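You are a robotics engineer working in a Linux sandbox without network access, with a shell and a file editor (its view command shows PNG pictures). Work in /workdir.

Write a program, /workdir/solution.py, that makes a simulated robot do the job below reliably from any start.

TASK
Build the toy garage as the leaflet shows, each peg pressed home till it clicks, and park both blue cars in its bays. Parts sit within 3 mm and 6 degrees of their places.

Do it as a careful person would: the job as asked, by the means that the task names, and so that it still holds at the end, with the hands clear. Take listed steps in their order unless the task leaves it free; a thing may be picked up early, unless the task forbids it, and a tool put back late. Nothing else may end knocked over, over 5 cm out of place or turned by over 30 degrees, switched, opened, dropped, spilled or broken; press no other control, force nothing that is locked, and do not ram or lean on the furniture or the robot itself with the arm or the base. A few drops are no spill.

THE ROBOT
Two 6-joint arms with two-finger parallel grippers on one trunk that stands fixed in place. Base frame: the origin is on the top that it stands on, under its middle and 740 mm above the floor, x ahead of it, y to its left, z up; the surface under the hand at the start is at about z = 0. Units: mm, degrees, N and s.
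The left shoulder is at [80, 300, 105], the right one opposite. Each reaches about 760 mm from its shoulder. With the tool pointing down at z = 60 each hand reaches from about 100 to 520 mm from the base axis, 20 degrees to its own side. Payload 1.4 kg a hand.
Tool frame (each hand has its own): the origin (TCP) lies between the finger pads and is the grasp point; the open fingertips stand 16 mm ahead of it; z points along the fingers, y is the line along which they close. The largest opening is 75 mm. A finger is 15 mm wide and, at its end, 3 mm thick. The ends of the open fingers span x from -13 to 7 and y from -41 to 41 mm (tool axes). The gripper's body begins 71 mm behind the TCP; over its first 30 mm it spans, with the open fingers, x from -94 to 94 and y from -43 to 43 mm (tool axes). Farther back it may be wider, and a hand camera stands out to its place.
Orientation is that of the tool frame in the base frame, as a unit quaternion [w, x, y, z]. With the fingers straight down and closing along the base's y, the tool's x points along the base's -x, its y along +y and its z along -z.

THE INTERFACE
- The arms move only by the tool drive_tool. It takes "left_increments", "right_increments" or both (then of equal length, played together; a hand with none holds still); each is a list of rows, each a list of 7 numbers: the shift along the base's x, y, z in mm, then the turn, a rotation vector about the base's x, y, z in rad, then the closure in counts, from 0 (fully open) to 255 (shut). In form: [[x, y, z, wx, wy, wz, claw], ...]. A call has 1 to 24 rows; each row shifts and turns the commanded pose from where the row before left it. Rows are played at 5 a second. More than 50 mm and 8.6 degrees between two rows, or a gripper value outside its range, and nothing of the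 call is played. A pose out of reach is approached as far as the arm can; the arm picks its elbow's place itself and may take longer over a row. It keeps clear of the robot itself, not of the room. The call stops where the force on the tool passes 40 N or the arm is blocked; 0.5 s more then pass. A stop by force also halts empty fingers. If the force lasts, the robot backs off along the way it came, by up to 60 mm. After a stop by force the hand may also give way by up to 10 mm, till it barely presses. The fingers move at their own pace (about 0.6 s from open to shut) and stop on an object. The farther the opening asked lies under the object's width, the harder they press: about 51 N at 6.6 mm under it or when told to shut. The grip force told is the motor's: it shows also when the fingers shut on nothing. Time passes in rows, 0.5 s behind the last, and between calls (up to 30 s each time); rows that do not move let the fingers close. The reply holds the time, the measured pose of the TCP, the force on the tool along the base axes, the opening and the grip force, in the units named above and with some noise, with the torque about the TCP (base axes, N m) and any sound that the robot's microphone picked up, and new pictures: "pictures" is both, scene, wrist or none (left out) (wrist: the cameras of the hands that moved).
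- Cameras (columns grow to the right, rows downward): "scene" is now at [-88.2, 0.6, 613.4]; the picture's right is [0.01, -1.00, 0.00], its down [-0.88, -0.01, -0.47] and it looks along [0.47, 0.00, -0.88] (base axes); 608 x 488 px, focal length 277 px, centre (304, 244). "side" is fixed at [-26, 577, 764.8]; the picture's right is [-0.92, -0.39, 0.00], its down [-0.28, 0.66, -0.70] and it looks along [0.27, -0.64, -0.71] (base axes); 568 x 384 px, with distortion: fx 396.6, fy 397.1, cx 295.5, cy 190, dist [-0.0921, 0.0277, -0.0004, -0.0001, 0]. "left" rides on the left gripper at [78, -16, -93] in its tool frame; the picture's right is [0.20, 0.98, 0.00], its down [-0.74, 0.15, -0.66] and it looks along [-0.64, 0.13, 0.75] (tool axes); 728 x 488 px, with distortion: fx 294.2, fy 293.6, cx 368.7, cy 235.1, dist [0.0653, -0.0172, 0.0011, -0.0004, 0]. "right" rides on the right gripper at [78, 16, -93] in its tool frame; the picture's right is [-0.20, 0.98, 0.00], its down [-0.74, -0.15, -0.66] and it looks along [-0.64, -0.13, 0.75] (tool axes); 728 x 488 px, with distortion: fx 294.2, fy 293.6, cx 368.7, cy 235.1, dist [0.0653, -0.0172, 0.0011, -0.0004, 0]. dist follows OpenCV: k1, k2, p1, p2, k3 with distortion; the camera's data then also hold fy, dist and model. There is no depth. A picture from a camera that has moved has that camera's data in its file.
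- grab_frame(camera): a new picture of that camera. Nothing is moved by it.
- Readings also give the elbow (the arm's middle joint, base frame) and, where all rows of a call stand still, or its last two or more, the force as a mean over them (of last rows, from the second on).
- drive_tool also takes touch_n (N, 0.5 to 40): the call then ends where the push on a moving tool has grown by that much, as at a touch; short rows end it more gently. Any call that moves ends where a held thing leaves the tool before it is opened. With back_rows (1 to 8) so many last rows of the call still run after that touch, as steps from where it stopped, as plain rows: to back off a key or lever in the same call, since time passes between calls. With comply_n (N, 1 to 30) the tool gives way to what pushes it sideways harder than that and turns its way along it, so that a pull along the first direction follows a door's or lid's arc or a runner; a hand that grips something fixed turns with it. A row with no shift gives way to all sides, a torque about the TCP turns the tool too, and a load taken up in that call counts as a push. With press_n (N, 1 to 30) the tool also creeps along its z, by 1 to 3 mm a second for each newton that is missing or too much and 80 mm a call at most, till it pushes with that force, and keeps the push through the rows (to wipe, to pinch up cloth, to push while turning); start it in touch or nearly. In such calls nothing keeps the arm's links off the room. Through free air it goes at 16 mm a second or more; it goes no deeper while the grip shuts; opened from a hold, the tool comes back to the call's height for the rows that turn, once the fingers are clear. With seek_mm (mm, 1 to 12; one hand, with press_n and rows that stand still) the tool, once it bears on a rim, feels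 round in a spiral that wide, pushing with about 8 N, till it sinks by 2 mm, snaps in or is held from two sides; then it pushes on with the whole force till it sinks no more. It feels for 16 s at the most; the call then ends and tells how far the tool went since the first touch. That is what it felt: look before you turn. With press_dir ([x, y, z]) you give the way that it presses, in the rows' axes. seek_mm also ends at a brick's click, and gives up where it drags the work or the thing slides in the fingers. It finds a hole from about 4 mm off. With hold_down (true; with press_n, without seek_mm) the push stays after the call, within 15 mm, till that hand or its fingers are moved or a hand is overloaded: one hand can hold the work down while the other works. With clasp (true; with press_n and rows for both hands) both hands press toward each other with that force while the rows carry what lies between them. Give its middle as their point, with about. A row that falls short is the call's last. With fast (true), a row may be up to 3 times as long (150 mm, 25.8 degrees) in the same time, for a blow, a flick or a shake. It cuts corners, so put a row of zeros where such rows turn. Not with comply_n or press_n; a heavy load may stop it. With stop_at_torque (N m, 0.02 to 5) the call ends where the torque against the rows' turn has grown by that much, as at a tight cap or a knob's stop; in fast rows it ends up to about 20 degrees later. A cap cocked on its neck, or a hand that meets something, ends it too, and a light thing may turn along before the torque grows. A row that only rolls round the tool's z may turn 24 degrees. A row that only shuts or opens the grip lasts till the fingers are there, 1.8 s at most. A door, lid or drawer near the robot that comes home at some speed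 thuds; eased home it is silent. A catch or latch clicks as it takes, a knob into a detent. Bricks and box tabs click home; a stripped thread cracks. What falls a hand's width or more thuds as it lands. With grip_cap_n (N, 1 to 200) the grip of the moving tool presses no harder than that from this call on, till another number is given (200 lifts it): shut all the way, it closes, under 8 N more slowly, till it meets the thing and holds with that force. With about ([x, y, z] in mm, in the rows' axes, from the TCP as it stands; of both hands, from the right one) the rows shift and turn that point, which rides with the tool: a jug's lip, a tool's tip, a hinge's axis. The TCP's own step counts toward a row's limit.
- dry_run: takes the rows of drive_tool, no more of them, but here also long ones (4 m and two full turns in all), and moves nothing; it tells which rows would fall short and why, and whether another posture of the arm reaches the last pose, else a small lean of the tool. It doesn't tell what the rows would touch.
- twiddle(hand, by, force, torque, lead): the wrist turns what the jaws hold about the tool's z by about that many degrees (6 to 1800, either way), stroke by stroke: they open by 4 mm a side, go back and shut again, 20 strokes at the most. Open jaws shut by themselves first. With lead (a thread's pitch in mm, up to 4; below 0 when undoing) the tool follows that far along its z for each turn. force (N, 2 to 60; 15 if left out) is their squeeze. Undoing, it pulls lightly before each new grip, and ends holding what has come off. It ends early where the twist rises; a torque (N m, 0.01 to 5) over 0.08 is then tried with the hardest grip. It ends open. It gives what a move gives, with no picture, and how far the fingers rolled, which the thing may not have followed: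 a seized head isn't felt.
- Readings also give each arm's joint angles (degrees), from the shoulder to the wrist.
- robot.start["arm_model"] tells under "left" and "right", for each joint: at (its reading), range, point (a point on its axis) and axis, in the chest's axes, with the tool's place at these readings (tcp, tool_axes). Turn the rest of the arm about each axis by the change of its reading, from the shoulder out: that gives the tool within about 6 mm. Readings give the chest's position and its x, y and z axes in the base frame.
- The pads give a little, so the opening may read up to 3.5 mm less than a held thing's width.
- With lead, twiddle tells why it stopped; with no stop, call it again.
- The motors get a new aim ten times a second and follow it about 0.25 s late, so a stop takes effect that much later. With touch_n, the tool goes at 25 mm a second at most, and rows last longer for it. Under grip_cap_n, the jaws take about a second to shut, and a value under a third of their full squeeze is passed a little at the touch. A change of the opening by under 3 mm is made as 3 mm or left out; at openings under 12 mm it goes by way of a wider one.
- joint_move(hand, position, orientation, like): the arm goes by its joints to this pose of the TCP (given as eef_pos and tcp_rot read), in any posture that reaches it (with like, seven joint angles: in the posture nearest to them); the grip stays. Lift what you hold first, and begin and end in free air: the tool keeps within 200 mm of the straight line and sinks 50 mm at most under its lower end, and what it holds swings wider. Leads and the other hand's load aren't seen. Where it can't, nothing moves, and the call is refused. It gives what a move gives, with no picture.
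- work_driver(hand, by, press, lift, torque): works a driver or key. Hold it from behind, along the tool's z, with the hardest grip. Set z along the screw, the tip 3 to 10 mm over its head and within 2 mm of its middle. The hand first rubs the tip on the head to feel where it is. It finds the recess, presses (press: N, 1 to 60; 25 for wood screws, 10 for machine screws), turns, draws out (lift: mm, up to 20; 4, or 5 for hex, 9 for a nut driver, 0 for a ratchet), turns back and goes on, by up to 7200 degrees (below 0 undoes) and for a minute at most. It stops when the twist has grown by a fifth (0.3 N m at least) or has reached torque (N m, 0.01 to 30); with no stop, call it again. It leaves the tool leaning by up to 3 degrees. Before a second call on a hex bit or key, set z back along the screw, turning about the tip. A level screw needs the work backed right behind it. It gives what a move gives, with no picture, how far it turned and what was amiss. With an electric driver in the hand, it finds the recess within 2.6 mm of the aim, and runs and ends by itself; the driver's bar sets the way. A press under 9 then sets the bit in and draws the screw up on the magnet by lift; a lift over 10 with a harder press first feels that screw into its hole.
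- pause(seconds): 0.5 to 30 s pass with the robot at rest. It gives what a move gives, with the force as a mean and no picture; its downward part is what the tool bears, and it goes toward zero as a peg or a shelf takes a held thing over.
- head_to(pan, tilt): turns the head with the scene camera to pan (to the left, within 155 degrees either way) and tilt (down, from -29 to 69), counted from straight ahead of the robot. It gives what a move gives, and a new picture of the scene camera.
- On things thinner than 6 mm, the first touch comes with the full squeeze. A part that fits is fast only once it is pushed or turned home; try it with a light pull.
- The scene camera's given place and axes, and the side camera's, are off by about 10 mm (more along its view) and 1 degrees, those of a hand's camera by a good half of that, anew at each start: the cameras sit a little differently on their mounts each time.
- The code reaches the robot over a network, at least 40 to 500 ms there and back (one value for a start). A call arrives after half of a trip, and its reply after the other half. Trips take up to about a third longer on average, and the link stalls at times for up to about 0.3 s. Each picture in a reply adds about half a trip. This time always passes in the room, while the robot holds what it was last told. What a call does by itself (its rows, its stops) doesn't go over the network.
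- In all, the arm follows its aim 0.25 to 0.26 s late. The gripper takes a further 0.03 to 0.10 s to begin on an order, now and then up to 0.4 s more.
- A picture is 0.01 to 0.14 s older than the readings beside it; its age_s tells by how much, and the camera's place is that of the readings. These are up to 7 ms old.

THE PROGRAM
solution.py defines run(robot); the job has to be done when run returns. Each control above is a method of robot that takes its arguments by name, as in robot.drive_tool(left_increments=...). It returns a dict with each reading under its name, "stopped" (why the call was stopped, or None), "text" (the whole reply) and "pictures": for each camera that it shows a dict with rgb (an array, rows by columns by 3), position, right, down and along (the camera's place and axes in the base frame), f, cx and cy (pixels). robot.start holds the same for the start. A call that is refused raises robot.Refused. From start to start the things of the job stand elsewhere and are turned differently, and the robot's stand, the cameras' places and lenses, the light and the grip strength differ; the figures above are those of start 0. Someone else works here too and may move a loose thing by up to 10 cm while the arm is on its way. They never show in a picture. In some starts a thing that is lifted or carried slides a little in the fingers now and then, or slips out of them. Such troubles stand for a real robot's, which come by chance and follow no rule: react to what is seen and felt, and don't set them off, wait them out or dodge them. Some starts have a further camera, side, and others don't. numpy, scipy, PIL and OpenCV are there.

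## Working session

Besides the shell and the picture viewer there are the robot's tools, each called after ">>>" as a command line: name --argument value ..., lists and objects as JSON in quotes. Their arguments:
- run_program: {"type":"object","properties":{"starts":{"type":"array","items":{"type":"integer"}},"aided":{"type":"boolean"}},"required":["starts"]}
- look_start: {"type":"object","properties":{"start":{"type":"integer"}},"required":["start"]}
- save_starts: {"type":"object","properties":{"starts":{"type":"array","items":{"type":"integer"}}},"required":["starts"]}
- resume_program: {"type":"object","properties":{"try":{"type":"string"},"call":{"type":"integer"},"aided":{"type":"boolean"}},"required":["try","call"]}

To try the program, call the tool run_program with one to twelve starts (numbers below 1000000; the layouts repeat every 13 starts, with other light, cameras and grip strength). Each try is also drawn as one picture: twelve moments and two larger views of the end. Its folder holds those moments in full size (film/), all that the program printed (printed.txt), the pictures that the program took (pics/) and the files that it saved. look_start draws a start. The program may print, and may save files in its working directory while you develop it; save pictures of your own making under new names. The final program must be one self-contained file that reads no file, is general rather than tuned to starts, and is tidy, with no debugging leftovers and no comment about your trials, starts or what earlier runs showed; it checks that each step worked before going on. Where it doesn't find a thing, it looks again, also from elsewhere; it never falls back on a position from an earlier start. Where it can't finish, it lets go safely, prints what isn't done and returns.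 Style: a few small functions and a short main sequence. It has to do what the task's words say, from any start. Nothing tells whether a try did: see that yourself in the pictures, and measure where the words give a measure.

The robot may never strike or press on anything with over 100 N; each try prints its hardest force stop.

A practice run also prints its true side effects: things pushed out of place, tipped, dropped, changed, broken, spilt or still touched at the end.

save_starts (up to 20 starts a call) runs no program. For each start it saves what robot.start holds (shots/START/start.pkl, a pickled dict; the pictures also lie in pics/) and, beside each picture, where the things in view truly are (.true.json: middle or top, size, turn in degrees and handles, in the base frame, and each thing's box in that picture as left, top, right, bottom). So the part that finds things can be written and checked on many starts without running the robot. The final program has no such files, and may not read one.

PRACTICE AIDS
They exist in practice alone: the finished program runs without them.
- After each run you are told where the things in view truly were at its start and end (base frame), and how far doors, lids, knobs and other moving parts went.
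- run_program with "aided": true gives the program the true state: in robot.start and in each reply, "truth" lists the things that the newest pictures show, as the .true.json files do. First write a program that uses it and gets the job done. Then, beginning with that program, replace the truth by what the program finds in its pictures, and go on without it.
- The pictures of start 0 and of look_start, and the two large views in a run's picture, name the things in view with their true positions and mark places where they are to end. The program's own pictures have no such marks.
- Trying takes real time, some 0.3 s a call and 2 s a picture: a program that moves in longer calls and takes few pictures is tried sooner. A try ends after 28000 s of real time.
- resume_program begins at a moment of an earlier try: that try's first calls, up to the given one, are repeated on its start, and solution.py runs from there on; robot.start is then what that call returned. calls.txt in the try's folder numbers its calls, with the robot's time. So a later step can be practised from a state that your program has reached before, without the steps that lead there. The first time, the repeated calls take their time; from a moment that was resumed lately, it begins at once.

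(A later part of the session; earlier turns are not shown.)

View /workdir/tmp/m170.png

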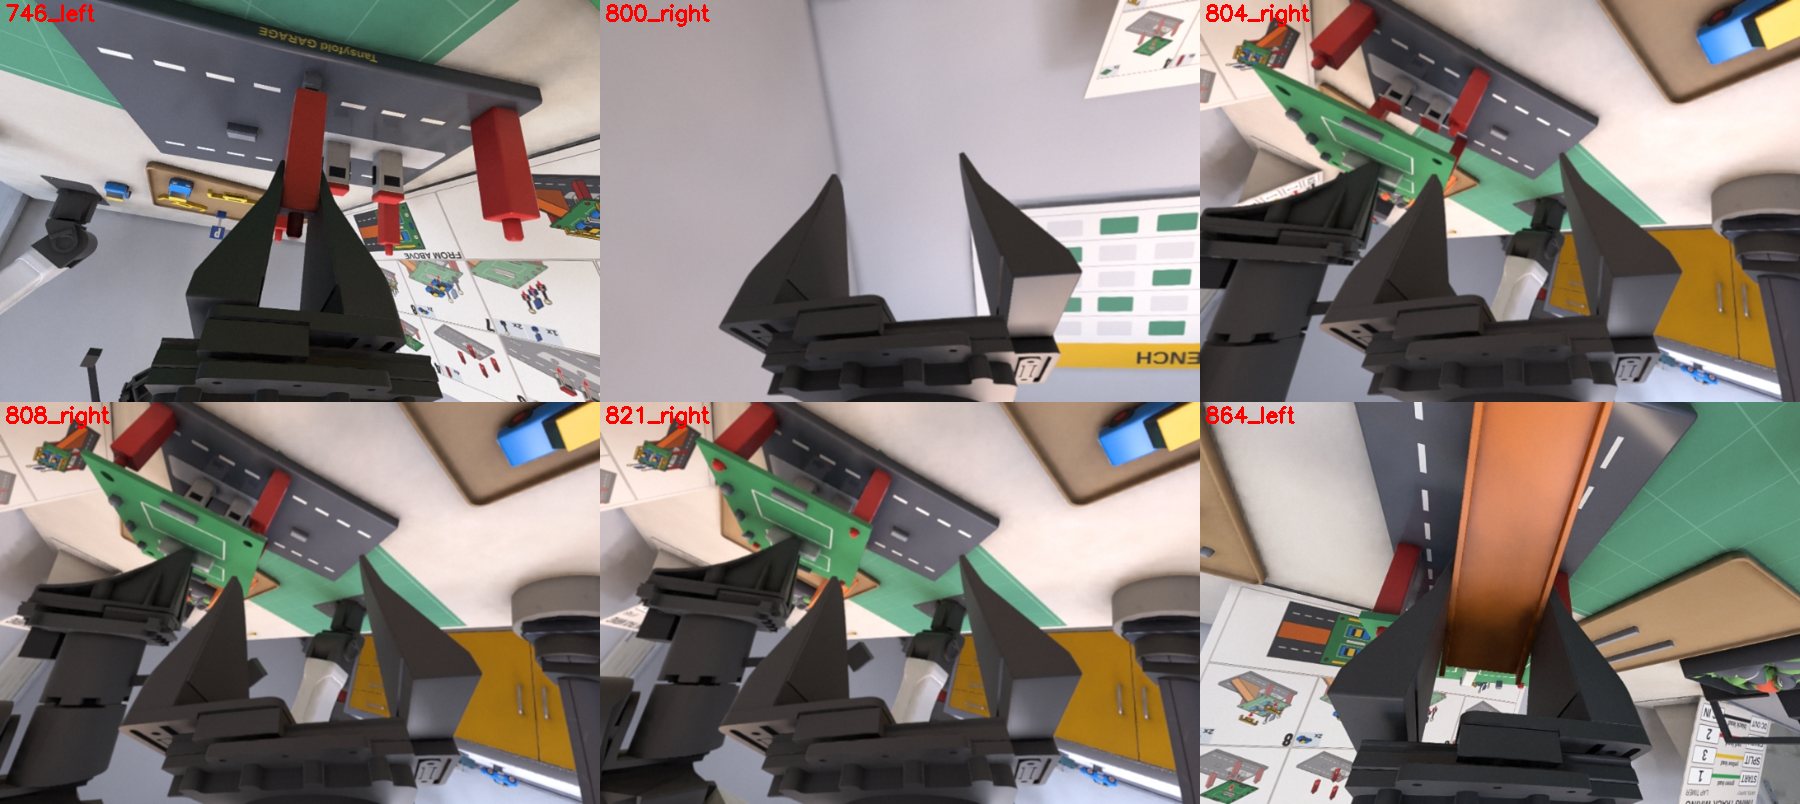

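```bash
cd /workdir; cat dev/m50.py | cut -c1-420; cat dev/drv.py; ls runs/050_start171/pics | grep png | sort -n | tail -32 | tr '\n' ' '
```

```text
import numpy as np
# base, deck, car, car, pump, pump, pillar x4, ramp, lamp, lamp, sign, rail, rail ; '-' = not listed
D={160:"301 199 12 -89;301 261 95 -89;334 262 103 -90;268 261 103 -89;300 284 37 -89;300 236 37 -88;369 200 55 -180;367 322 55 -179;233 198 55 -89;231 320 55 -179;302 123 55 -89;341 323 124 0;259 322 124 1;300 323 122 90;229 260 102 90;373 262 102 91",
161:"309 200 12 -176;369 205 95 -176;371 171 103 -175;367 238 103 -176;346 202 37 5;394 206 37 5;436 141 55 -176;425 277 55 -86;314 132 55 -176;304 267 55 -176;233 194 55 -176;434 169 124 -175;428 251 124 -85;431 210 122 4;364 277 102 5;375 133 102 4",
162:"296 263 12 -95;301 324 95 -95;268 327 103 -96;335 321 103 -93;299 300 37 85;303 347 37 85;374 379 55 85;364 257 55 -4;238 390 55 84;228 268 55 86;290 186 55 -94;347 382 124 -95;265 390 124 -5;306 386 122 85;229 330 102 -95;373 318 102 85",
163:"241 129 12 -177;301 132 95 -177;303 98 103 -176;300 166 103 -175;278 131 37 -177;326 133 37 -178;359 203 55 -177;366 67 55 -88;237 197 55 93;244 61 55 3;164 125 55 -177;365 94 124 -177;361 176 124 -177;363 135 122 -177;298 204 102 -177;305 60 102 4",
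164:"296 231 12 161;354 212 95 161;366 243 103 161;341 180 103 161;377 203 37 161;-;434 255 55 161;389 127 55 161;318 295 55 71;274 167 55 -109;224 256 55 161;426 230 124 -19;399 153 124 -109;412 192 122 -18;377 280 102 161;330 144 102 161",
165:"220 -85 12 -166;278 -71 95 -166;286 -104 103 -166;270 -38 103 -165;302 -65 37 14;255 -76 37 -166;322 10 55 -77;203 -19 55 -166;354 -122 55 -166;236 -151 55 104;145 -103 55 -166;329 -16 124 -76;348 -96 124 104;338 -56 122 14;295 -141 102 14;261 -1 102 -167",
166:"333 194 12 86;328 133 95 85;362 130 103 85;295 136 103 83;330 157 37 -94;326 109 37 86;400 189 55 176;391 67 55 -94;265 199 55 -95;255 78 55 -95;339 270 55 85;282 74 124 -5;364 67 124 -96;323 71 122 -94;399 127 102 85;256 139 102 85",
170:"320 208 12 -162;377 227 95 -162;366 259 103 -163;387 194 103 -161;401 235 37 19;355 220 37 19;414 311 55 -162;341 143 55 -72;299 273 55 19;-;247 184 55 -162;449 208 124 -162;423 285 124 -73;436 247 122 -162;400 159 102 -161;355 296 102 18",
171:"396 190 12 -99;405 251 95 -98;438 247 103 -99;374 254 103 -99;409 274 37 -99;402 227 37 81;482 301 55 -8;463 180 55 -9;348 321 55 -9;329 201 55 -99;385 115 55 -99;455 306 124 -8;373 318 124 -8;414 312 122 81;476 240 102 82;334 261 102 -98",
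172:"321 213 12 -16;262 231 95 -16;252 198 103 -17;271 263 103 -17;285 223 37 164;239 237 37 163;340 278 55 -16;302 148 55 -16;223 312 55 -106;185 182 55 -106;394 191 55 -16;214 288 124 -16;191 209 124 -106;202 248 122 164;282 300 102 -16;242 162 102 163"}
from m44 import S,N
def report(D):
  A=[]
  for s,t in D.items():
    rows=[(n,np.array(p.split(),float)) for n,p in zip(['base']+N,t.split(';')) if p!='-']; b=rows[0][1]; w=np.exp(1j*np.radians(b[3])); o=b[0]+1j*b[1]
    T=dict(S,base=([(0,0,12)],360))
    for _ in range(2):
        P=np.array([p[0]+1j*p[1] for n,p in rows]); L=(P-o)/w
        M=np.array([min((x+1j*y for x,y,z in T[n][0]),key=lambda m:abs(m-l)) for (n,p),l in zip(rows,L)]); k=np.array([n!='car' for n,p in rows])
        w=((P[k]-P[k].mean())*(M[k]-M[k].mean()).conj()).sum(); w/=abs(w); o=P[k].mean()-w*M[k].mean()
    E=(P-o)/w-M; deg=[abs((p[3]-np.degrees(np.angle(w))+T[n][1]/2)%T[n][1]-T[n][1]/2) for n,p in rows]; dz=max(abs(p[2]-T[n][0][0][2]) for n,p in rows)
    c=[(round(e.real,1),round(e.imag*np.sign(m.imag),1)) for e,m in zip(E[~k],M[~k])]; A+=c
    print(s,len(rows),'pegged %.1f mm'%abs(E[k]).max(),'dz',dz,'deg %.1f'%max(deg),'cars',abs(E[~k]).round(1),np.array(c).tolist())
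  print(np.mean(A,0),np.std(A,0))
if __name__=='__main__':
    report(D); import m44; report(m44.D)
# development driver: logs, overlays, checkpoints
from dv import *
import traceback, copyreg, io
SHAPES={s.name:s for s in KINDS.values()}; SHAPES.update({f'tray{k}':s for k,s in enumerate(TRAYS)})
class P(pickle.Pickler):
    def persistent_id(s,o):
        if isinstance(o,Shape): return next(k for k,v in SHAPES.items() if v is o)
        if isinstance(o,(Spy,Replay,Fake)): return 'robot'
        if isinstance(o,np.ndarray) and o.dtype==np.uint8 and o.ndim==3: return 'rgb'
def dump(o,f): P(open(f,'wb')).dump(o)
def undump(f,robot=None):
    o=undump_(f,robot); b=o[0] if isinstance(o,tuple) else o
    if isinstance(b,Bench): b.arms[0].mate,b.arms[1].mate=b.arms[::-1]; b.__dict__.setdefault("tried",[]); b.fence(max(440,*[p.centre[0]+20 for p in b.parts]))
    return o
def undump_(f,robot=None):
    class U(pickle.Unpickler):
        def persistent_load(s,k): return robot if k=='robot' else None if k=='rgb' else SHAPES[k]
    return U(open(f,'rb')).load()
PLAIN=None
def hooks(robot):
    def drive(arm,rows,opt,r):
        odd={k:v for k,v in r.items() if k not in robot.start and 'joints allow' not in k and 'mean force' not in k and k not in('truth',)}
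        odd={k:v for k,v in odd.items() if not k.startswith('stop')}
        if odd or r['stopped']: print(f'    [{robot.n}] {arm.name} {str(r["stopped"] or "").replace("; the commanded pose is now the measured one","")} {odd}',flush=True)
    def view(bench,v,found):
        s=' '.join(f'{p.shape.name}:{a:.2f}/{n}' for p,(a,n) in found.items())
        print(f'    [{v.n}] look {v.arm.name} {np.array(v.slack)} {s}',flush=True)
        cv2.imwrite(f'v{v.n:04d}.jpg',draw(v,list(found)+[a.load for a in bench.arms if a.load])[:,:,::-1],[1,92])
    def load(bench,arm,views,fit):
        extra=''
        if robot.truth:
            tb=[t for t in robot.truth if t['name']=='garage base']; c=[t for t in robot.truth if KINDS.get(t['name']) is arm.load.shape]
            if tb and c:
                mine=arm.load.pose; t=min(c,key=lambda t:norm(apply(mine,arm.load.shape.centre)-t['centre']))
                extra=f" truth-mine {apply(inv(truth_part(tb[0]).pose),t['centre'])-apply(inv(bench.base.pose)@mine,arm.load.shape.centre)} tilt {t['tilt']}/{np.degrees(np.arccos(mine[2,2])):.0f}"
        print(f'    [{robot.n}] load {arm.name} {fit:.2f} slid {six(arm.load.place@arm.grasp)}{extra}',flush=True)
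        for v in views: cv2.imwrite(f'h{v.n:04d}.jpg',draw(v,[arm.load])[:,:,::-1],[1,92])
    core.dbg_load=load
    init=View.__init__
    def init2(s,*a,**k): init(s,*a,**k); s.n=robot.n
    View.__init__=init2
    def mark(bench,name):
        dump(bench,f'cp{robot.n:04d}.pkl'); print(f'== checkpoint {robot.n} {name} cpu {time.process_time():.0f} clock {robot.last.get("clock")}',flush=True)
    def state(bench,arm): dump((bench,arm.name,None,None),f's{robot.n:04d}.pkl')
    core.dbg_drive,core.dbg_view,core.dbg_mark,core.dbg_state=drive,view,mark,state
def wrap(robot,body,n0=0):
    sys.stdout=open('out.txt','w'); robot=Spy(robot,False); robot.n=n0; hooks(robot)
    try: body(robot)
    except Exception: print(traceback.format_exc())
    print('cpu',time.process_time(),robot.n)
    pickle.dump(robot.log,open('log.pkl','wb')); sys.stdout.flush()
def rest_of_job(bench):
    bench.patience=40; build(bench); withdraw(bench)
import re
def pic_of(d,n,cam):
    "the picture of call n"
    fs=sorted((f for f in glob.glob(f'{d}/pics/*.png') if not os.path.basename(f).startswith('000_')),key=lambda f:int(os.path.basename(f).split('_')[0])); log=pickle.load(open(f'{d}/log.pkl','rb'))
    k=sum(1 for name,a,r in log[1:n] if a.get('pictures') or name in('grab_frame','head_to')); assert fs[k].endswith(cam+'.png'),fs[k]
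    return np.ascontiguousarray(cv2.imread(fs[k])[:,:,::-1])
def load_log(d):
    "the Spy log with the pictures put back"
    log=pickle.load(open(f'{d}/log.pkl','rb')); fs=sorted((f for f in glob.glob(f'{d}/pics/*.png') if not os.path.basename(f).startswith('000_')),key=lambda f:int(os.path.basename(f).split('_')[0])); k=0
    for i,(n,a,r) in enumerate(log):
        if i and r.get('pictures'):
            (cam,p),=r['pictures'].items(); f=fs[k]; k+=1; assert f.endswith(cam+'.png'),(f,cam); r['pictures']=Lazy(cam,p,f)
    return log
class Lazy:
    def __init__(s,cam,base,f): s.cam,s.base,s.f=cam,base,f
    def get(s,k): return s[k] if k==s.cam else None
    def __getitem__(s,k): return dict(s.base,rgb=np.ascontiguousarray(cv2.imread(s.f)[:,:,::-1]))
def crop(v,parts,focus,k=4,half=(75,75),raw=False):
    u=v.pixel(apply(v.sees(focus),focus.shape.centre)); x0=int(np.clip(u[0]-half[0],0,728-2*half[0])); y0=int(np.clip(u[1]-half[1],0,488-2*half[1]))
    im=draw(v,[] if raw else parts,k,not raw); return im[y0*k:(y0+2*half[1])*k,x0*k:(x0+2*half[0])*k]
def replay(d,cp,body,onview,n0=None):
    "re-runs body(bench) from a checkpoint on the logged replies"
    log=load_log(d); n=int(cp); r=Replay(log); r.k=n-(n0 or 0); bench=undump(f'{d}/cp{n:04d}.pkl',r)
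    core.dbg=lambda *a:None; core.dbg_view=lambda b,a,v,f:onview(r.k+(n0 or 0),b,a,v,f)
    try: body(bench)
    except (AssertionError,IndexError,Trouble) as e: print('replay ended',repr(e))
    return bench
def next_job(bench):
    n=sum(p.carrier is bench.base for p in bench.parts); return list(jobs(bench))[n]
def state_at(d,n,n0=0):
    "bench, arm, marks, rough as they were at the look of call n; bearings() can be run on them"
    bench,name,rough,marks=undump(f'{d}/s{n:04d}.pkl',Fake(None)); arm=bench.arms[name=='right']
    arm.picture['rgb']=pic_of(d,n-n0,name); bench.look=lambda a:bench.view(a,a.picture)
    return bench,arm,marks,rough
def joint_steps(d):
    "(call, arm, aims through the call, q before, q after, reply) for each drive"
    log=pickle.load(open(f'{d}/log.pkl','rb')); b=Bench(Fake(log[0][2])); T={a:chain(a.foot,a.q)[-1] for a in b.arms}; out=[]
    for n,(name,k,r) in enumerate(log):
        for a in b.arms:
            if name=='drive_tool' and a.name+'_increments' in k:
                aims=[unchain(a.foot,T[a])]; q0=a.q
                for row in k[a.name+'_increments']:
                    M=T[a].copy(); M[:3,3]+=row[:3]; M[:3,:3]=Rotation.from_rotvec(row[3:6]).as_matrix()@M[:3,:3]; T[a]=M; aims.append(unchain(a.foot,M))
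                a.take(dict(r,pictures={})); out.append((n,a.name,np.array(aims),q0,a.q,r))
                if r['stopped']: T[a]=chain(a.foot,a.q)[-1]
    return out
def state(d,n,n0=0):
    "bench, arm, view at the look of call n"
    d=d if '/' in d else '/workdir/runs/'+d
    bench,name,_,_=undump(f'{d}/s{n:04d}.pkl',Fake(None)); arm=bench.arms[name=='right']; arm.picture['rgb']=pic_of(d,n-n0,name)
    return bench,arm,bench.view(arm,arm.picture)
def big(v,parts,k=2,rows=340):
    im=cv2.resize(v.rgb,None,fx=k,fy=k,interpolation=cv2.INTER_CUBIC)
    for p in parts:
        pts,al,col,out=visible_edges(v,p,parts)
        for u,o in zip(v.pixel(pts),out): cv2.circle(im,tuple(np.round((u+.5)*k-.5).astype(int)),2,(0,255,255) if o==1 else (255,0,255) if o>.2 else (255,255,0),-1)
    return im[:rows*k]
def limiter(bench,arm,q,hand,floor,ignore):
    "which obstacle and ball limit the clearance"
    q=np.reshape(q,(-1,6)); m,r=body_balls(arm,q,hand); out={}
    out['floor']=(m[...,2]-r-floor)[:,:-4]; out['room']=bench.room.distance(m)-r; out['column']=off_column(arm,m,r)
    mate=bench.other(arm); b,s=body_balls(mate,mate.parked,hand_balls(mate.gap)); out['mate']=apart(m,r,b,s)
    for i,p in enumerate(bench.parts):
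        if p is not ignore: out[f'{p.shape.name}{i}']=p.shape.solids.distance(apply(inv(p.pose),m))-r
    return ' '.join(f'{k}:{v.min():.1f}@{np.unravel_index(v.argmin(),v.shape)[1]}' for k,v in sorted(out.items(),key=lambda kv:kv[1].min())[:3])
def survey_views(d,first=0,last=None):
    "the calibrated bench of the first checkpoint and the views taken before it"
    d='/workdir/runs/'+d; cp=sorted(glob.glob(d+'/cp*.pkl'))[0]; last=last or int(cp[-8:-4]); bench=undump(cp); log=load_log(d); views=[]
    keep=[(a.lagging,a.gap) for a in bench.arms]
    for f in sorted(glob.glob(d+'/s0*.pkl')):
        n=int(f[-8:-4])
        if first<=n<=last:
            b,name,_,_=undump_(f,Fake(None))
            for a,o in zip(bench.arms,b.arms): a.lagging,a.gap=o.lagging,o.gap
            arm=bench.arms[name=='right']; v=bench.view(arm,log[n][2]['pictures'][name]); v.n=n; views.append(v)
    for a,k in zip(bench.arms,keep): a.lagging,a.gap=k
    return bench,views,log
1318_left.png 1322_left.png 1326_left.png 1341_left.png 1355_right.png 1359_right.png 1361_left.png 1365_right.png 1367_left.png 1381_right.png 1383_left.png 1387_right.png 1389_left.png 1403_right.png 1405_left.png 1410_right.png 1412_left.png 1424_right.png 1426_left.png 1430_right.png 1432_left.png 1465_right.png 1469_right.png 1484_right.png 1488_right.png 1496_left.png 1500_left.png 1524_left.png 1528_left.png 1532_left.png 1553_left.png 1560_left.png 
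```

```bash
cd /workdir; cat src/d_view.py; grep -n "def look_anywhere" -A32 src/h_survey.py
```

```text
# ---------------------------------------------------------------- pictures

# The outline of a finger as the hand's camera sees it: up its outer front edge, down its inner back edge.
FINGER = np.array([(6.7, 23.3, -50), (6.8, 17.3, -36), (6.75, 10.2, -19), (6.7, 7.6, -12.8), (6.5, 6.9, -8.4),
                   (6.5, 5.4, 0), (6.7, 2.75, 13.8), (6.2, 2.05, 15.5), (5.8, 0, 14.8), (-4.4, 0, 14.7),
                   (-16.7, 0, 1.25), (-24.8, 0.55, -7.8), (-40.9, 1.65, -25.7), (-55.3, 2.65, -41.6)])


def band(value, a, b, c, d):
    return np.clip(np.minimum((value - a) / (b - a), (d - value) / (d - c)), 0, 1)


def colour_maps(rgb):
    """How well each pixel goes with each of the kit's colours (0 to 255), whatever the light."""
    some = rgb[::4, ::4].reshape(-1, 3).astype(np.float32)
    pale = some[(some.min(1) > 0.7 * some.max(1)) & (some.max(1) > 120)]
    white = np.percentile(pale, 70, axis=0) if len(pale) > 300 else np.full(3, 200)
    smooth = cv2.GaussianBlur(rgb, (0, 0), 0.8).astype(np.float32) / white.astype(np.float32)
    hue, strength, value = cv2.split(cv2.cvtColor(smooth, cv2.COLOR_RGB2HSV))
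    hue = np.where(hue > 320, hue - 360, hue)
    lit = band(value, 0.12, 0.22, 8, 9)
    maps = [band(hue, -30, -15, 11, 18) * band(strength, 0.3, 0.5, 2, 3) * lit,
            band(hue, 11, 17, 44, 52) * band(np.maximum(strength, 1.35 * strength * value), 0.52, 0.62, 8, 9) * lit,
            band(hue, 33, 39, 62, 75) * band(strength, 0.42, 0.56, 2, 3) * lit,
            band(hue, 105, 122, 147, 158) * band(strength, 0.2, 0.35, 2, 3) * lit,
            band(hue, 185, 198, 235, 255) * band(strength, 0.28, 0.45, 2, 3) * lit,
            band(hue, 12, 20, 42, 50) * band(strength, 0.17, 0.27, 0.62, 0.72) * lit,
            band(value, 0.5, 0.78, 8, 9) * band(strength, -2, -1, 0.22, 0.33),
            band(value, 0.25, 0.38, 0.68, 0.88) * band(strength, -2, -1, 0.22, 0.32),
            band(value, -2, -1, 0.35, 0.6) * band(strength * value, -2, -1, 0.12, 0.2), 0 * hue]
    return np.stack([(255 * m).astype(np.uint8) for m in maps])


class View:
    """A picture with the place it was taken from.

    slack: the twist by which the tool was off its reckoned pose; free: how far each pixel sees past the robot.
    """

    def __init__(self, picture, arm=None, balls=None):
        self.rgb, self.arm = picture['rgb'], arm
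        self.focal = np.array([picture['f'], picture.get('fy', picture['f'])], np.float32)
        self.middle = np.array([picture['cx'], picture['cy']], np.float32)
        self.distortion = np.array(picture.get('dist', np.zeros(5)), np.float32)
        self.colours = colour_maps(self.rgb)
        self.free = np.pad(np.full(np.subtract(self.rgb.shape[:2], 10), 2000, np.uint16), 5)
        if arm:
            self.q, self.gap, self.balls = arm.lagging, arm.gap, balls
            self.place()
            self.mask_robot()
        else:
            self.pose = shift(*picture['position'])
            self.pose[:3, :3] = np.c_[picture['right'], picture['down'], picture['along']]

    def place(self, slack=(0, 0, 0, 0, 0, 0)):
        self.slack, self.tool = slack, self.arm.frames(self.q)[-1] @ twist(slack)
        self.pose = self.tool @ self.arm.camera

    def pixel(self, points):
        """Where points given in the camera's axes show."""
        depth = np.maximum(points[..., Z], 1)
        x, y = points[..., X] / depth, points[..., Y] / depth
        k1, k2, p1, p2, _ = self.distortion
        r = np.minimum(x * x + y * y, 3)
        gain = 1 + r * (k1 + r * k2) + 2 * (p1 * y + p2 * x)
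        return np.stack([x * gain + p2 * r, y * gain + p1 * r], -1) * self.focal + self.middle

    def index(self, points):
        """Row and column for points in the camera's axes; what is out of view lands on the border."""
        pixels = self.pixel(points) + 0.5
        return (np.clip(pixels[..., 1], 0, self.free.shape[0] - 1).astype(np.int32),
                np.clip(pixels[..., 0], 0, self.free.shape[1] - 1).astype(np.int32))

    def shows(self, points):
        points = apply(inv(self.pose), points)
        return self.free[self.index(points)] > abs(points[..., Z])

    def covers(self, points):
        """Whether points on the table are shown from steeply enough to tell what is there."""
        return self.shows(points) & (norm(points - self.pose[:3, 3]) < 1.75 * self.pose[Z, 3])

    def blank(self, points, value=0):
        """Marks the convex outline of points on the hand in the map of the free area."""
        pixels = self.pixel(apply(inv(self.arm.camera), points))
        outline = cv2.convexHull(np.clip(pixels, -3000, 3000).round().astype(np.int32))
        cv2.fillConvexPoly(self.free, outline, value)
        cv2.polylines(self.free, [outline], True, value, 5)

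    def mask_robot(self):
        camera, middles = self.arm.camera, apply(inv(self.pose), self.balls[:, :3])
        self.free[:] = 2000
        for k in np.argsort(-middles[:, Z]):
            if middles[k, Z] > max(self.balls[k, 3] + 10, 0.5 * norm(middles[k])):
                radius = (self.balls[k, 3] + 2.5) * self.focal[0] * norm(middles[k]) / middles[k, Z] ** 2
                cv2.circle(self.free, np.int32(self.pixel(middles[k])), int(radius), int(middles[k, Z]), -1)
        root = np.array([(6.7, 3, -70), (6.7, 25, -70), (-65, 3, -55)])
        for side in (self.arm.side, -self.arm.side):
            for points in (FINGER[3:12], np.r_[FINGER[:4], FINGER[11:], [(6.7, 0.5, -8)], root]):
                self.blank((points + [0, self.gap / 2, 0]) * [1, side, 1], 1)
            rows, columns = np.nonzero(self.free == 1)
            rays = (np.c_[columns, rows] - self.middle) / self.focal
            rays = np.c_[rays / (1 + self.distortion[0] * norm(rays)[:, None] ** 2), np.ones(len(rays))] @ camera[:3, :3].T
            to_front = (camera[X, 3] - 8) / np.maximum(-rays[:, X], 0.2)
            to_pad = (self.gap / 2 + 1.5 - side * camera[Y, 3]) / np.maximum(side * rays[:, Y], 0.01)
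            pad_shows = side * camera[Y, 3] < self.gap / 2 - 3
            self.free[rows, columns] = np.clip(np.maximum(to_front, to_pad * pad_shows), 2, 160)
        self.blank(block(100, 190, -75, -58, -42))
        cv2.rectangle(self.free, (0, 0), np.subtract(self.free.shape[::-1], 1), 0, 9)

    def sees(self, part):
        """The part's pose in the camera's axes."""
        return inv(self.arm.camera) @ part.place if self.arm and part.carrier is self.arm else inv(self.pose) @ part.pose

    def profiles(self, image, pixels, normals, steps):
        spots = (pixels[:, None] + normals[:, None] * steps[:, None]).astype(np.float32)
        return cv2.remap(image, spots[..., 0], spots[..., 1], cv2.INTER_LINEAR).astype(np.float32)

    def edges(self, pixels, normals, colours, reach):
        """How far along its normal the edge lies for each sample, and how clear it is (0 to 1)."""
        steps, sideways = np.arange(-reach - 1.5, reach + 1.6, 0.5), normals @ [[0, -1], [1, 0]]
        shades = sum(self.profiles(self.rgb, pixels + k * sideways, normals, steps) for k in (-1, 0, 1)) / 3
        slope = norm(shades[:, 3:] - shades[:, :-3])
        fading = np.zeros_like(slope)
        for colour in np.unique(colours):
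            own = self.profiles(self.colours[colour], pixels[colours == colour], normals[colours == colour], steps)
            fading[colours == colour] = (own[:, :-3] - own[:, 3:]) / 255
        steps, before, here, after = steps[1:-4] + 0.75, slope[:, :-2], slope[:, 1:-1], slope[:, 2:]
        merit = np.sqrt(here) * np.clip(1 + 4 * fading[:, 1:-1], 0, 2) * np.exp(-(steps / reach) ** 2)
        merit *= (here > before) & (here >= after) & (here > 7)
        best = np.arange(len(pixels)), merit.argmax(1)
        fine = 0.25 * (before - after)[best] / np.minimum((before - 2 * here + after)[best], -1e-3)
        return steps[best[1]] + np.clip(fine, -0.5, 0.5), np.minimum(1, here[best] / 45) * (merit[best] > 0)


def visible_edges(view, part, others=()):
    """The part's edge samples that the view shows: points and directions in the camera's axes, pointing so
    that the part lies on their left; their colours; and how far to trust them (1 on a plain outline)."""
    shape, pose = part.shape, view.sees(part)
    eye = inv(pose)[:3, 3]
    sight = unit(eye - shape.points)
    facing1, facing2 = (shape.face1 * sight).sum(1), (shape.face2 * sight).sum(1)
    fold, outline = (shape.face1 * shape.face2).sum(1), facing1 * facing2 < 0
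    across = unit(np.cross(shape.along, sight))
    flip = np.sign((across * shape.outward).sum(1))[:, None]
    bulge = np.where(outline[:, None], across * flip, shape.outward)
    points = apply(pose, shape.points + shape.bevel[:, None] * (bulge - (shape.face1 + shape.face2) / (1 + fold[:, None])))
    crease = (np.minimum(facing1, facing2) > 0.15) & (fold < 0.8) & ~shape.painted
    k = np.flatnonzero((outline | crease) & ~shape.seam & (view.free[view.index(points)] > abs(points[:, Z])))
    k = k[~shape.solids.hides(shape.points[k], eye)]
    for other in others:
        local = inv(view.sees(other))
        ray = unit(apply(pose, shape.centre))
        near = norm(np.cross(apply(view.sees(other), other.shape.centre), ray)) < other.shape.radius + shape.radius
        if other is not part and near and len(k):
            k = k[~other.shape.solids.hides(apply(local, points[k]), local[:3, 3])]
    grazing = (np.maximum(facing1, facing2) < 0.22) & (fold < 0.8)
    trust = np.where(outline, np.where(grazing, 0.1, 1), 0.4)
    return points[k], (shape.along * flip)[k] @ pose[:3, :3].T, np.where(outline, shape.colour, GREY)[k], trust[k]


class Sighting:
    """The edges found in one view near where a part's edges are expected."""

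    def __init__(self, view, part, others, reach):
        self.view, self.part, self.count, self.closeness = view, part, 0, np.zeros(2)
        points, along, colours, trust = visible_edges(view, part, others)
        if len(points) >= 8:
            pixels = view.pixel(points)
            self.normals = unit(view.pixel(points + 0.1 * along) - pixels) @ [[0, 1], [-1, 0]]
            offsets, clear = view.edges(pixels, self.normals, colours, reach)
            self.points, self.found = apply(inv(view.sees(part)), points), pixels + self.normals * offsets[:, None]
            self.weights = clear * trust * min(1, 60 / len(points)) / 0.3 ** 2
            stakes = np.where(colours == GREY, 0.5, 1) * norm(np.cross(along, unit(points)))
            self.closeness = np.array([stakes @ ((clear > 0) / (1 + (offsets / 1.5) ** 2)), stakes.sum()])
            self.count, self.hits = (trust == 1).sum(), ((trust == 1) & (clear > 0) & (abs(offsets) < 1)).sum()

    def equations(self, tolerance):
        """Misses in pixels, their weights, and their change with a motion of the part about the world's origin."""
        view = self.view
        points = apply(view.sees(self.part), self.points)
        misses = ((view.pixel(points) - self.found) * self.normals).sum(1)
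        slopes = np.stack([((view.pixel(points + 0.01 * e) - self.found) * self.normals).sum(1) - misses
                           for e in np.eye(3)], 1) / 0.01 @ view.pose[:3, :3].T
        weights = self.weights / (1 + (misses / tolerance) ** 2) ** 1.5
        return misses, weights, np.c_[slopes, np.cross(apply(view.pose, points), slopes)]


SLACK = np.array([0.6, 0.6, 0.6, 0.15, 0.15, 0.15])
ASTRAY = np.array([3, 3, 3, 0.6, 0.6, 0.6])
FIXED = np.full(6, 0.05)
ARM_ERRORS = np.array([12, 12, 12, 1, 1, 0.01, 1.5, 1.5, 2, 4, 3, 4, 0.2, 0.2, 0.3, 0.15, 0.15, 0.15])


def adjust(views, doubts, others=(), reaches=(4, 2.5, 2), arms=(), slack=SLACK):
    """Fits parts, the views' slack and the errors of the given arms to the edges in the views.

    doubts gives each part's spread as a twist about its middle, in its carrier's axes.
    Returns for each part the share of its outline that was found, and the number of samples looked for.
    """
    blocks = {**{view: slack for view in views}, **doubts, **{arm: ARM_ERRORS for arm in arms}}
    ends = np.cumsum([len(spread) for spread in blocks.values()])
    slot = {thing: np.arange(end - len(blocks[thing]), end) for thing, end in zip(blocks, ends)}
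    prior = np.concatenate(list(blocks.values())).astype(float) ** -2
    state = np.concatenate([v.slack for v in views] + [np.zeros(6 * len(doubts))] + [arm.errors for arm in arms])
    before = {part: part.place for part in doubts}
    pivot = {part: shift(*apply(before[part], part.shape.centre)) for part in doubts}

    def motions(view, part):
        links = {}
        for moved in (thing for thing in (part, part.carrier) if thing in doubts):
            frame = view.tool if moved.carrier is view.arm else moved.pose @ inv(moved.place)
            links[moved] = adjoint(frame @ pivot[moved] @ shift(*state[slot[moved]][:3]))
        if part.carrier is not view.arm:
            links[view] = -adjoint(view.tool)
            if view.arm in arms:
                joints = [adjoint(f)[:, 3 + axis] for f, axis in zip(view.arm.frames(view.q), JOINT_AXES)]
                links[view.arm] = np.c_[-adjoint(view.arm.foot), -np.array(joints).T, links[view]]
        return np.concatenate([slot[thing] for thing in links]), np.hstack(list(links.values()))

    for reach in reaches:
        sightings = [s for s in (Sighting(v, p, others, reach) for v in views for p in doubts) if s.count]
        for tolerance in (reach / 2, reach / 3, max(reach / 5, 0.5)):
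            matrix, pull = np.diag(prior), prior * state
            for sighting in sightings:
                misses, weights, slopes = sighting.equations(tolerance)
                k, links = motions(sighting.view, sighting.part)
                matrix[np.ix_(k, k)] += links.T @ (slopes.T * weights @ slopes) @ links
                pull[k] += links.T @ (slopes.T * weights @ misses)
            state = state - np.linalg.solve(matrix, pull)
            for arm in arms:
                arm.errors = state[slot[arm]]
            for view in views:
                view.place(state[slot[view]])
            for part in doubts:
                part.place = pivot[part] @ twist(state[slot[part]]) @ inv(pivot[part]) @ before[part]
    tally = {part: np.sum([(s.hits, s.count) for s in sightings if s.part is part] + [(0, 0)], 0) for part in doubts}
    return {part: (hits / max(count, 1), count) for part, (hits, count) in tally.items()}


def find_camera(arm, views):
    """Finds how the camera sits on its mount, from the outline of the open fingers."""
    along = np.concatenate([k + (np.arange(n) + 0.5) / n for k, n in enumerate([8, 8, 3, 3, 4, 5, 3, 3, 2, 4, 4, 6, 5])])
    sides = np.repeat(BOTH, len(along))[:, None]
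    points, ahead = ((np.tile(np.stack([np.interp(t, range(len(FINGER)), c) for c in FINGER.T], 1), (2, 1))
                      + [0, views[0].gap / 2, 0]) * np.c_[sides ** 2, sides, sides ** 2] for t in (along, along + 0.01))
    lens, nominal, spread = views[0], arm.mount, np.array([8, 8, 8, 0.5, 0.5, 0.5])

    def project(six, what=points):
        return lens.pixel(apply(inv(nominal @ twist(six)), what))

    normals = unit(project(np.zeros(6), ahead) - project(np.zeros(6))) @ [[0, 1], [-1, 0]] * sides
    tries = np.mgrid[-14:15:2, -14:15:2, -24:25:3, :1, :1, :1].reshape(6, -1).T
    shade = np.clip(np.mean([view.rgb.max(2) for view in views], 0), 70, 130).astype(np.float32)
    spots = project(tries).astype(np.float32)
    outside, inside = (cv2.remap(shade, spots + np.float32(k * normals), None, cv2.INTER_LINEAR) for k in (4, -4))
    six = tries[(outside - inside).mean(1).argmax()].astype(float)
    for reach in (8, 6, 4, 3, 2, 2):
        pixels = project(six)
        offsets, clear = np.hstack([view.edges(pixels, normals, np.full(len(pixels), DARK), reach) for view in views])
        slopes = np.tile(np.stack([((project(six + 0.01 * e) - pixels) * normals).sum(1) / 0.01 for e in np.eye(6)], 1),
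                         (len(views), 1))
        change = np.zeros(6)
        for tolerance in (reach / 2, reach / 3, reach / 5):
            weighted = slopes.T * clear / (1 + ((slopes @ change - offsets) / tolerance) ** 2) ** 1.5
            change = np.linalg.solve(weighted @ slopes + np.diag(spread ** -2.0), weighted @ offsets - six / spread ** 2)
        six += change
    if ((abs(offsets) < 1) & (clear > 0)).mean() < 0.5:
        raise Trouble(f'the {arm.name} camera does not show its fingers')
    arm.mount = nominal @ twist(six)
    for view in views:
        view.place()
        view.mask_robot()


175:def look_anywhere(bench, target, earlier, floor=90):
176-    """A picture of the target by the nearer arm that can look at it, with an empty hand if possible."""
177-    for arm in sorted(bench.arms, key=lambda arm: (bool(arm.load), abs(norm(arm.foot[:2, 3] - target[:2]) - 220))):
178-        if len(bench.outlooks(arm, target, floor)[0]) > 3:
179-            bench.park(arm.mate)
180-            return look_at(bench, arm, [target], earlier[-2:], floor)
181-    return []
182-
183-
184-def survey(bench):
185-    """Finds the base, the arms' errors and all the parts."""
186-    for arm in bench.arms:
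187-        arm.errors = np.zeros(18)
188-    bench.base = find_base(bench)
189-    bench.parts, bench.middle = [bench.base], bench.base.centre[Y]
190-    bench.fence(440)
191-    views = tour(bench)
192-    calibrate(bench, views)
193-    low, high, doubtful = np.array([-60, bench.middle - 520]), np.array([520, bench.middle + 480]), []
194-    for shape in missing(bench):
195-        doubtful += spot(bench, views, shape, low, high, [14 if shape is DECK else 2])
196-    refine(bench, views, (3, 2))
197-    search(bench, views, np.median([part.centre for part in bench.parts], 0), doubtful)
198-    refine(bench, views, (3, 2))
199-    spot_trays(bench, views, low, high + 20)
200-
201-
```

```bash
cd /workdir; cat src/e_find.py | sed -n 1,140p; sed -n 1,60p src/h_survey.py; ls runs/050_start171/pics | grep png | sort -n | head -32 | tr '\n' ' '
```

```text
# ---------------------------------------------------------------- finding parts

def overlap(view, shape, poses, count, margin):
    """For poses in the camera's axes: how well the outline borders on its colours, and how much of it is in view."""
    rot, place = poses[:, :3, :3], poses[:, None, :3, 3]
    middle = apply(poses, shape.centre)
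    sight = -(middle[:, None] @ rot)[:, 0]
    k = shape.outlines[(sight @ SIGHTS.T).argmax(1), :count]
    across = np.cross(shape.along[k], unit(sight)[:, None])
    across /= np.copysign(np.maximum(norm(across), 0.2), (across * shape.outward[k]).sum(-1))[..., None]
    points, across = (v @ np.swapaxes(rot, 1, 2) for v in (shape.points[k], across))
    margin = np.maximum(margin, 1.6 * middle[:, Z:] / view.focal[0])
    inner = view.index(points + place - across * np.minimum(margin, shape.depth[k])[..., None])
    outer = view.index(points + place + across * margin[..., None])
    fit = view.colours[(shape.colour[k], *inner)] / 255 * (1 - view.colours[(shape.colour[k], *outer)] / 400)
    weight = (view.free[inner] > middle[:, Z:]) * (200 / np.maximum(norm(middle), 200)[:, None]) ** 2 / count
    return np.array([(fit * weight).sum(1), weight.sum(1)])


def match(views, shape, poses, count, margin):
    """How well the shape fits the views in each of these poses (0 to 1)."""
    sums, keys = np.zeros((2, len(poses))), apply(poses, shape.key)
    for view in views:
        k = np.flatnonzero(view.covers(keys) if count < 50 else np.ones(len(poses)))
        for some in np.array_split(k, len(k) * count // 60000 + 1) if len(k) else ():
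            sums[:, some] += overlap(view, shape, inv(view.pose) @ poses[some], count, margin)
    return sums[0] / (sums[1] + 0.02)


def coverage(views, part):
    """How well the part's main colour fills its silhouette without spilling over it (0 to 1)."""
    both, either = 0, 1
    for view in views:
        pose, inside = view.sees(part), np.zeros(view.free.shape, np.uint8)
        for corners in part.shape.tinted:
            pixels = np.clip(view.pixel(apply(pose, corners)), -3000, 3000)
            cv2.fillConvexPoly(inside, cv2.convexHull(np.int32(pixels.round())), 1)
        depth = apply(pose, part.shape.centre)[Z]
        near = cv2.distanceTransform(1 - inside, cv2.DIST_L2, 3) * depth < 0.3 * part.shape.radius * view.focal[0]
        near &= view.free > depth
        tint, inside = view.colours[part.shape.tint][near] / 255, inside[near]
        both, either = both + tint @ inside, either + np.maximum(tint, inside).sum()
    return both / either


def copies(views):
    return [copy.copy(view) for view in views]


def facing(views, part, most=4):
    """The views that show the part best."""
    points = apply(part.pose, part.shape.points[:40])
    merits = [view.shows(points).mean() / norm(view.pose[:3, 3] - part.centre) ** 2 for view in views]
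    return [views[k] for k in np.argsort(merits)[::-1][:most] if merits[k] > 0.1 * max(merits)]


def climb(score, spread, margins, count=120):
    """The twist of about that spread with the best score(twists as poses, margin), by ever narrower sampling."""
    rng, mean, scatter = np.random.default_rng(0), np.zeros(6), np.diag(np.square(spread))
    for margin in margins:
        tries = rng.multivariate_normal(mean, scatter, count)
        tries[0] = mean
        best = tries[np.argsort(-score(twist(tries), margin))[:count // 8]]
        mean, scatter = best.mean(0), 0.25 * scatter + 0.75 * np.cov(best.T)
    return mean


def align(view, parts, spread):
    """Corrects a view's pose roughly, by the parts that it shows. Returns how well they fit then."""
    pivot = shift(*np.mean([part.centre for part in parts], 0))

    def score(moves, margin):
        fit, seen = sum(overlap(view, p.shape, inv(pivot @ moves @ inv(pivot) @ view.pose) @ p.pose, 160 // len(parts),
                                margin) * p.shape.radius for p in parts)
        return fit / (seen + 3)

    move = twist(climb(score, spread, np.geomspace(max(spread[X], 2), 1.5, 14), 320))
    fit = score(move[None], 1.5)[0]
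    slack = inv(view.arm.frames(view.q)[-1]) @ pivot @ move @ inv(pivot) @ view.tool
    view.place(np.r_[slack[:3, 3], rotvec(slack)])
    return fit


def in_sight(view, parts):
    return [part for part in parts if view.shows(apply(part.pose, part.shape.points[:60])).mean() > 0.1]


def locate(view, doubts, others, rough):
    """Fits a view and the parts in doubt to each other, from several beginnings. Returns what the best fit has found."""
    solid = [part for part in doubts if part.shape not in TRAYS] or list(doubts)
    start, places, fits = np.array(view.slack, float), [part.place for part in doubts], []

    def restore(slack, fitted):
        view.place(slack)
        for part, place in zip(doubts, fitted):
            part.place = place

    def fit(slack, reaches, spread=None):
        restore(slack, places)
        if spread:
            align(view, solid, spread)
        found = adjust([view], doubts, others, reaches, slack=ASTRAY)
        close, sought = sum(Sighting(view, part, others, 2).closeness for part in solid)
        merit = (close - norm(view.slack / ASTRAY) ** 2 / 6) / (sought + 1)
        fits.append((merit, found, view.slack, [part.place for part in doubts]))

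    if not doubts:
        return {}
    fit(start, (6, 4, 2.5, 2))
    fit(start, (20, 14, 9, 6, 4, 2.5, 2))
    if rough:
        fit(start, (12, 8, 5, 3, 2), [5, 5, 5, 1, 1, 1])
    for nearer in (-6, 6):
        fit(max(fits, key=first)[2] + np.r_[nearer * view.arm.camera[:3, Z], 0, 0, 0], (14, 9, 6, 4, 2.5, 2))
    _, found, slack, fitted = max(fits, key=first)
    restore(slack, fitted)
    return found


def snap(views, part, spread, margin, effort=1):
    """A copy of the part, moved roughly onto its colours in the views, with how well it fits there."""
    views, pivot = facing(views, part), shift(*part.centre)
    local = inv(pivot) @ part.pose
    move = climb(lambda moves, width: match(views, part.shape, pivot @ moves @ local, 80, width),
                 spread, np.geomspace(margin, 1.2, 7 * effort), 56 * effort ** 2)
    pose = pivot @ twist(move) @ local
    return match(views, part.shape, pose[None], 160, 1.2)[0], Part(part.shape, pose)


def guesses(views, part, spread):
    """A few unlike places near a part's present one, where it fits its colours best."""
    pivot, frame = shift(*apply(part.place, part.shape.centre)), part.pose @ inv(part.place)
    moves = np.random.default_rng(0).normal(size=(2500, 6)) * 2 * spread * (spread >= 3)
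    places = pivot @ twist(moves) @ inv(pivot) @ part.place
    for count, margin in ((50, 2), (160, 1.2)):
        places = places[np.argsort(-match(views, part.shape, frame @ places, count, margin))[:300]]
    for _ in range(3):
        if len(places):
            yield places[0]
            places = places[distance_between(part.shape, places[0], places) > 5]
# ---------------------------------------------------------------- looking round

def distant_views(robot):
    """Pictures of the table, one at a time: by the head's camera, turned this way and that, and by the side camera."""
    yield View(robot.grab_frame(camera='scene')['pictures']['scene'])
    for pan in (0, 35, -35):
        yield View(robot.head_to(pan=pan, tilt=62)['pictures']['scene'])
    if 'side' in robot.start['pictures']:
        yield View(robot.grab_frame(camera='side')['pictures']['side'])


def find_base(bench):
    """Finds the base roughly: in the first picture that shows it clearly, or else in the one that shows it best."""
    best, base = 0.4, None
    for view in distant_views(bench.robot):
        found = candidates([view], BASE, (60, -480), (560, 480), 0)
        if found and found[0][0] > best:
            best, base = found[0]
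            right_way_round([view], base)
        if best > 0.6:
            break
    if not base:
        raise Trouble('the base is not to be seen')
    base.place = raised(base.place, -base.place[Z, 3])
    return base


def look_at(bench, arm, targets, earlier=(), floor=90):
    """Takes a picture of each target that the arm can look at, each from a posture unlike the earlier ones."""
    views = []
    for target in targets:
        postures, costs = bench.outlooks(arm, target, floor)
        if len(postures):
            known = np.array([arm.parked] + [view.q for view in [*earlier, *views] if view.arm is arm])
            change = postures[:, None] - known
            novelty = np.hypot(norm(change / [90, 60, 60, 60, 35, 130]), change[..., 1:4].sum(-1) / 25).min(1)
            effort = abs(postures - arm.lagging).sum(1) / 600
            bench.travel(arm, postures[(costs + effort - 2 * np.minimum(novelty, 1.3)).argmin()], floor)
            views.append(bench.look(arm))
    return views


def tour(bench):
    """Pictures of the base and of the table to both sides of it."""
    views, middle = [], bench.middle
    for arm in bench.arms:
        on_base = apply(bench.base.pose, [(-70, 0, 14), (0, 40, 14), (70, 0, 14), (0, -40, 14)])
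        beside = [(x, middle + y * arm.side, 30) for x, y in ((250, 220), (220, 370), (420, 360), (430, 240))]
        across = [(x, middle - 250 * arm.side, 20) for x in (410, 260) if arm.side * middle > 100]
        bench.travel(arm.mate, arm.mate.parked, 90)
        views += look_at(bench, arm, [*across[::-1], *on_base, *beside])
    return views


KIT = {BASE: 1, DECK: 1, RAMP: 1, PILLAR: 4, CAR: 2, SIGN: 1, RAIL: 2, PUMP: 2, LAMP: 2}
LOOSE = np.array([5, 5, 2.5, 1.5, 1.5, 5])
FALLEN = np.array([5, 5, 5, 6, 6, 6])
FLAT = np.array([15, 15, 0.01, 0.01, 0.01, 2])


000_left.png 000_right.png 000_scene.png 000_side.png 001_scene.png 002_scene.png 009_left.png 016_left.png 021_left.png 026_left.png 034_left.png 039_left.png 043_left.png 049_left.png 054_left.png 059_left.png 067_right.png 074_right.png 079_right.png 086_right.png 091_right.png 095_right.png 103_right.png 110_right.png 115_right.png 122_right.png 127_right.png 142_right.png 146_right.png 155_left.png 160_left.png 179_left.png 
```

```bash
cd /workdir; grep -n "def car" -A32 src/b_parts.py; grep -n "def deck" -A26 src/b_parts.py; grep -n "^CAR\|^DECK" -A12 src/b_parts.py | head -70
```

```text
127:DECK_PEGS = [peg(5, 11, 6, 15, -62, 0), *[peg(7, 7, 6, 15, -62, 41 * s) for s in BOTH],
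128-             *[peg(30, 3.5, 6, 14, 0, 73 * s) for s in BOTH]]
129-
130-BASE = Shape('base', [(block(279.8, 169.8, 0, 14), SLATE, 1.5), paint(123.5, 34.4, 14, -69.7, 0), *BASE_PEGS,
131-                      *[paint(17.2, 3.7, 14, 29.45 * k - 120.3, 52.8 * s) for k in range(9) for s in BOTH]],
132-             key=(80, 0, 12), step=4)
133:DECK = Shape('deck', [(block(150.5, 164.6, 0, 6), GREEN, 1), (block(56, 10, 6, 21.7), LIGHT, 1), *DECK_PEGS,
134-                      *[(lathe([(4.7, 6), (4.7, 6.1)], 61 * i, 68 * j), GREY, 0) for i in BOTH for j in BOTH],
135-                      *[paint(76, 1.4, 6, 0, 34 * i + 20.4 * j) for i in BOTH for j in BOTH],
136-                      *[paint(1.4, 42, 6, 37.65 * j, 34 * i) for i in BOTH for j in BOTH]],
137-             key=(52, 0, 5), grips=[((x, 0, 15), ACROSS, 10, abs(x) / 15) for x in (-18, 0, 18)], depths=[(10, 0)], step=4)
138-RAMP = Shape('ramp', [(prism([*WEDGE[:2], (60.3, 1), (-60.3, 75.5)], 47.6), ORANGE, 0),
139-                      *[(prism(WEDGE, 3, 22.5 * s), ORANGE, 0) for s in BOTH]],
140-             key=(-25, 0, 25), socket=(-30.7, 0, 0), depths=[(3, 0), (10, 0.3)], step=3,
141-             grips=[((-30, 0, 35), ACROSS, 48, 0), ((-45, 0, 58), ACROSS, 48, 0.5),
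142-                    ((-18, 0, 42), ACROSS, 48, 0.2), ((-3, 0, 32), ACROSS, 48, 0.5),
143-                    *[((15, y, 16.5), unit(np.array([0.278, 0, 0.96])), 42, 1) for y in (-6, 6)]],
144-             rests=[(0, 1, 0), (0, -1, 0), (-1, 0, 0), (76.3, 0, 120.6)])
145-PILLAR = Shape('pillar', [(block(18, 18, 0, 70), RED, 1), (lathe([(3.8, 70), (3.8, 80.6), (3.1, 82)]), RED, 0)],
--
171:CAR = Shape('car', [(prism([(-33, 4), (33, 4), (33, 17), (-13.8, 17.4), (-33, 14)], 29.3), BLUE, 2),
172-                    (prism([(-11, 17), (25, 17), (13, 25), (-4, 25)], 23.8), DARK, 1),
173-                    (block(19, 25.2, 25, 26, 4.4), YELLOW, 0.4),
174-                    *[(prism([(x + 20.1 * i, z) for x, z in WHEEL], 4, 14 * j), DARK, 0.5) for i in BOTH for j in BOTH]],
175-            key=(-22, 0, 11), depths=[(8, 0), (14, 1)], rests=[(0, 1, 0), (0, -1, 0), (0, 0, 1)],
176-            grips=[((0, 0, 11), ACROSS, 31, 0), *[((x, 0, 10), ACROSS, 32, 1) for x in (-21, 21)],
177-                   ((4, 0, 15), UPRIGHT, 26, 2), ((5, 0, 21), ACROSS, 26, 3), ((0, 0, 10), ALONG, 66, 4)])
178-
179-
180-def tray(length, width):
181-    """A tray; the hands give its rim a wider berth, since a finger that hooks it would jerk all that stands inside."""
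182-    def rim(height):
183-        return [wall for s in BOTH for wall in (block(3, width - 6, 0, height, s * (length - 3) / 2),
```

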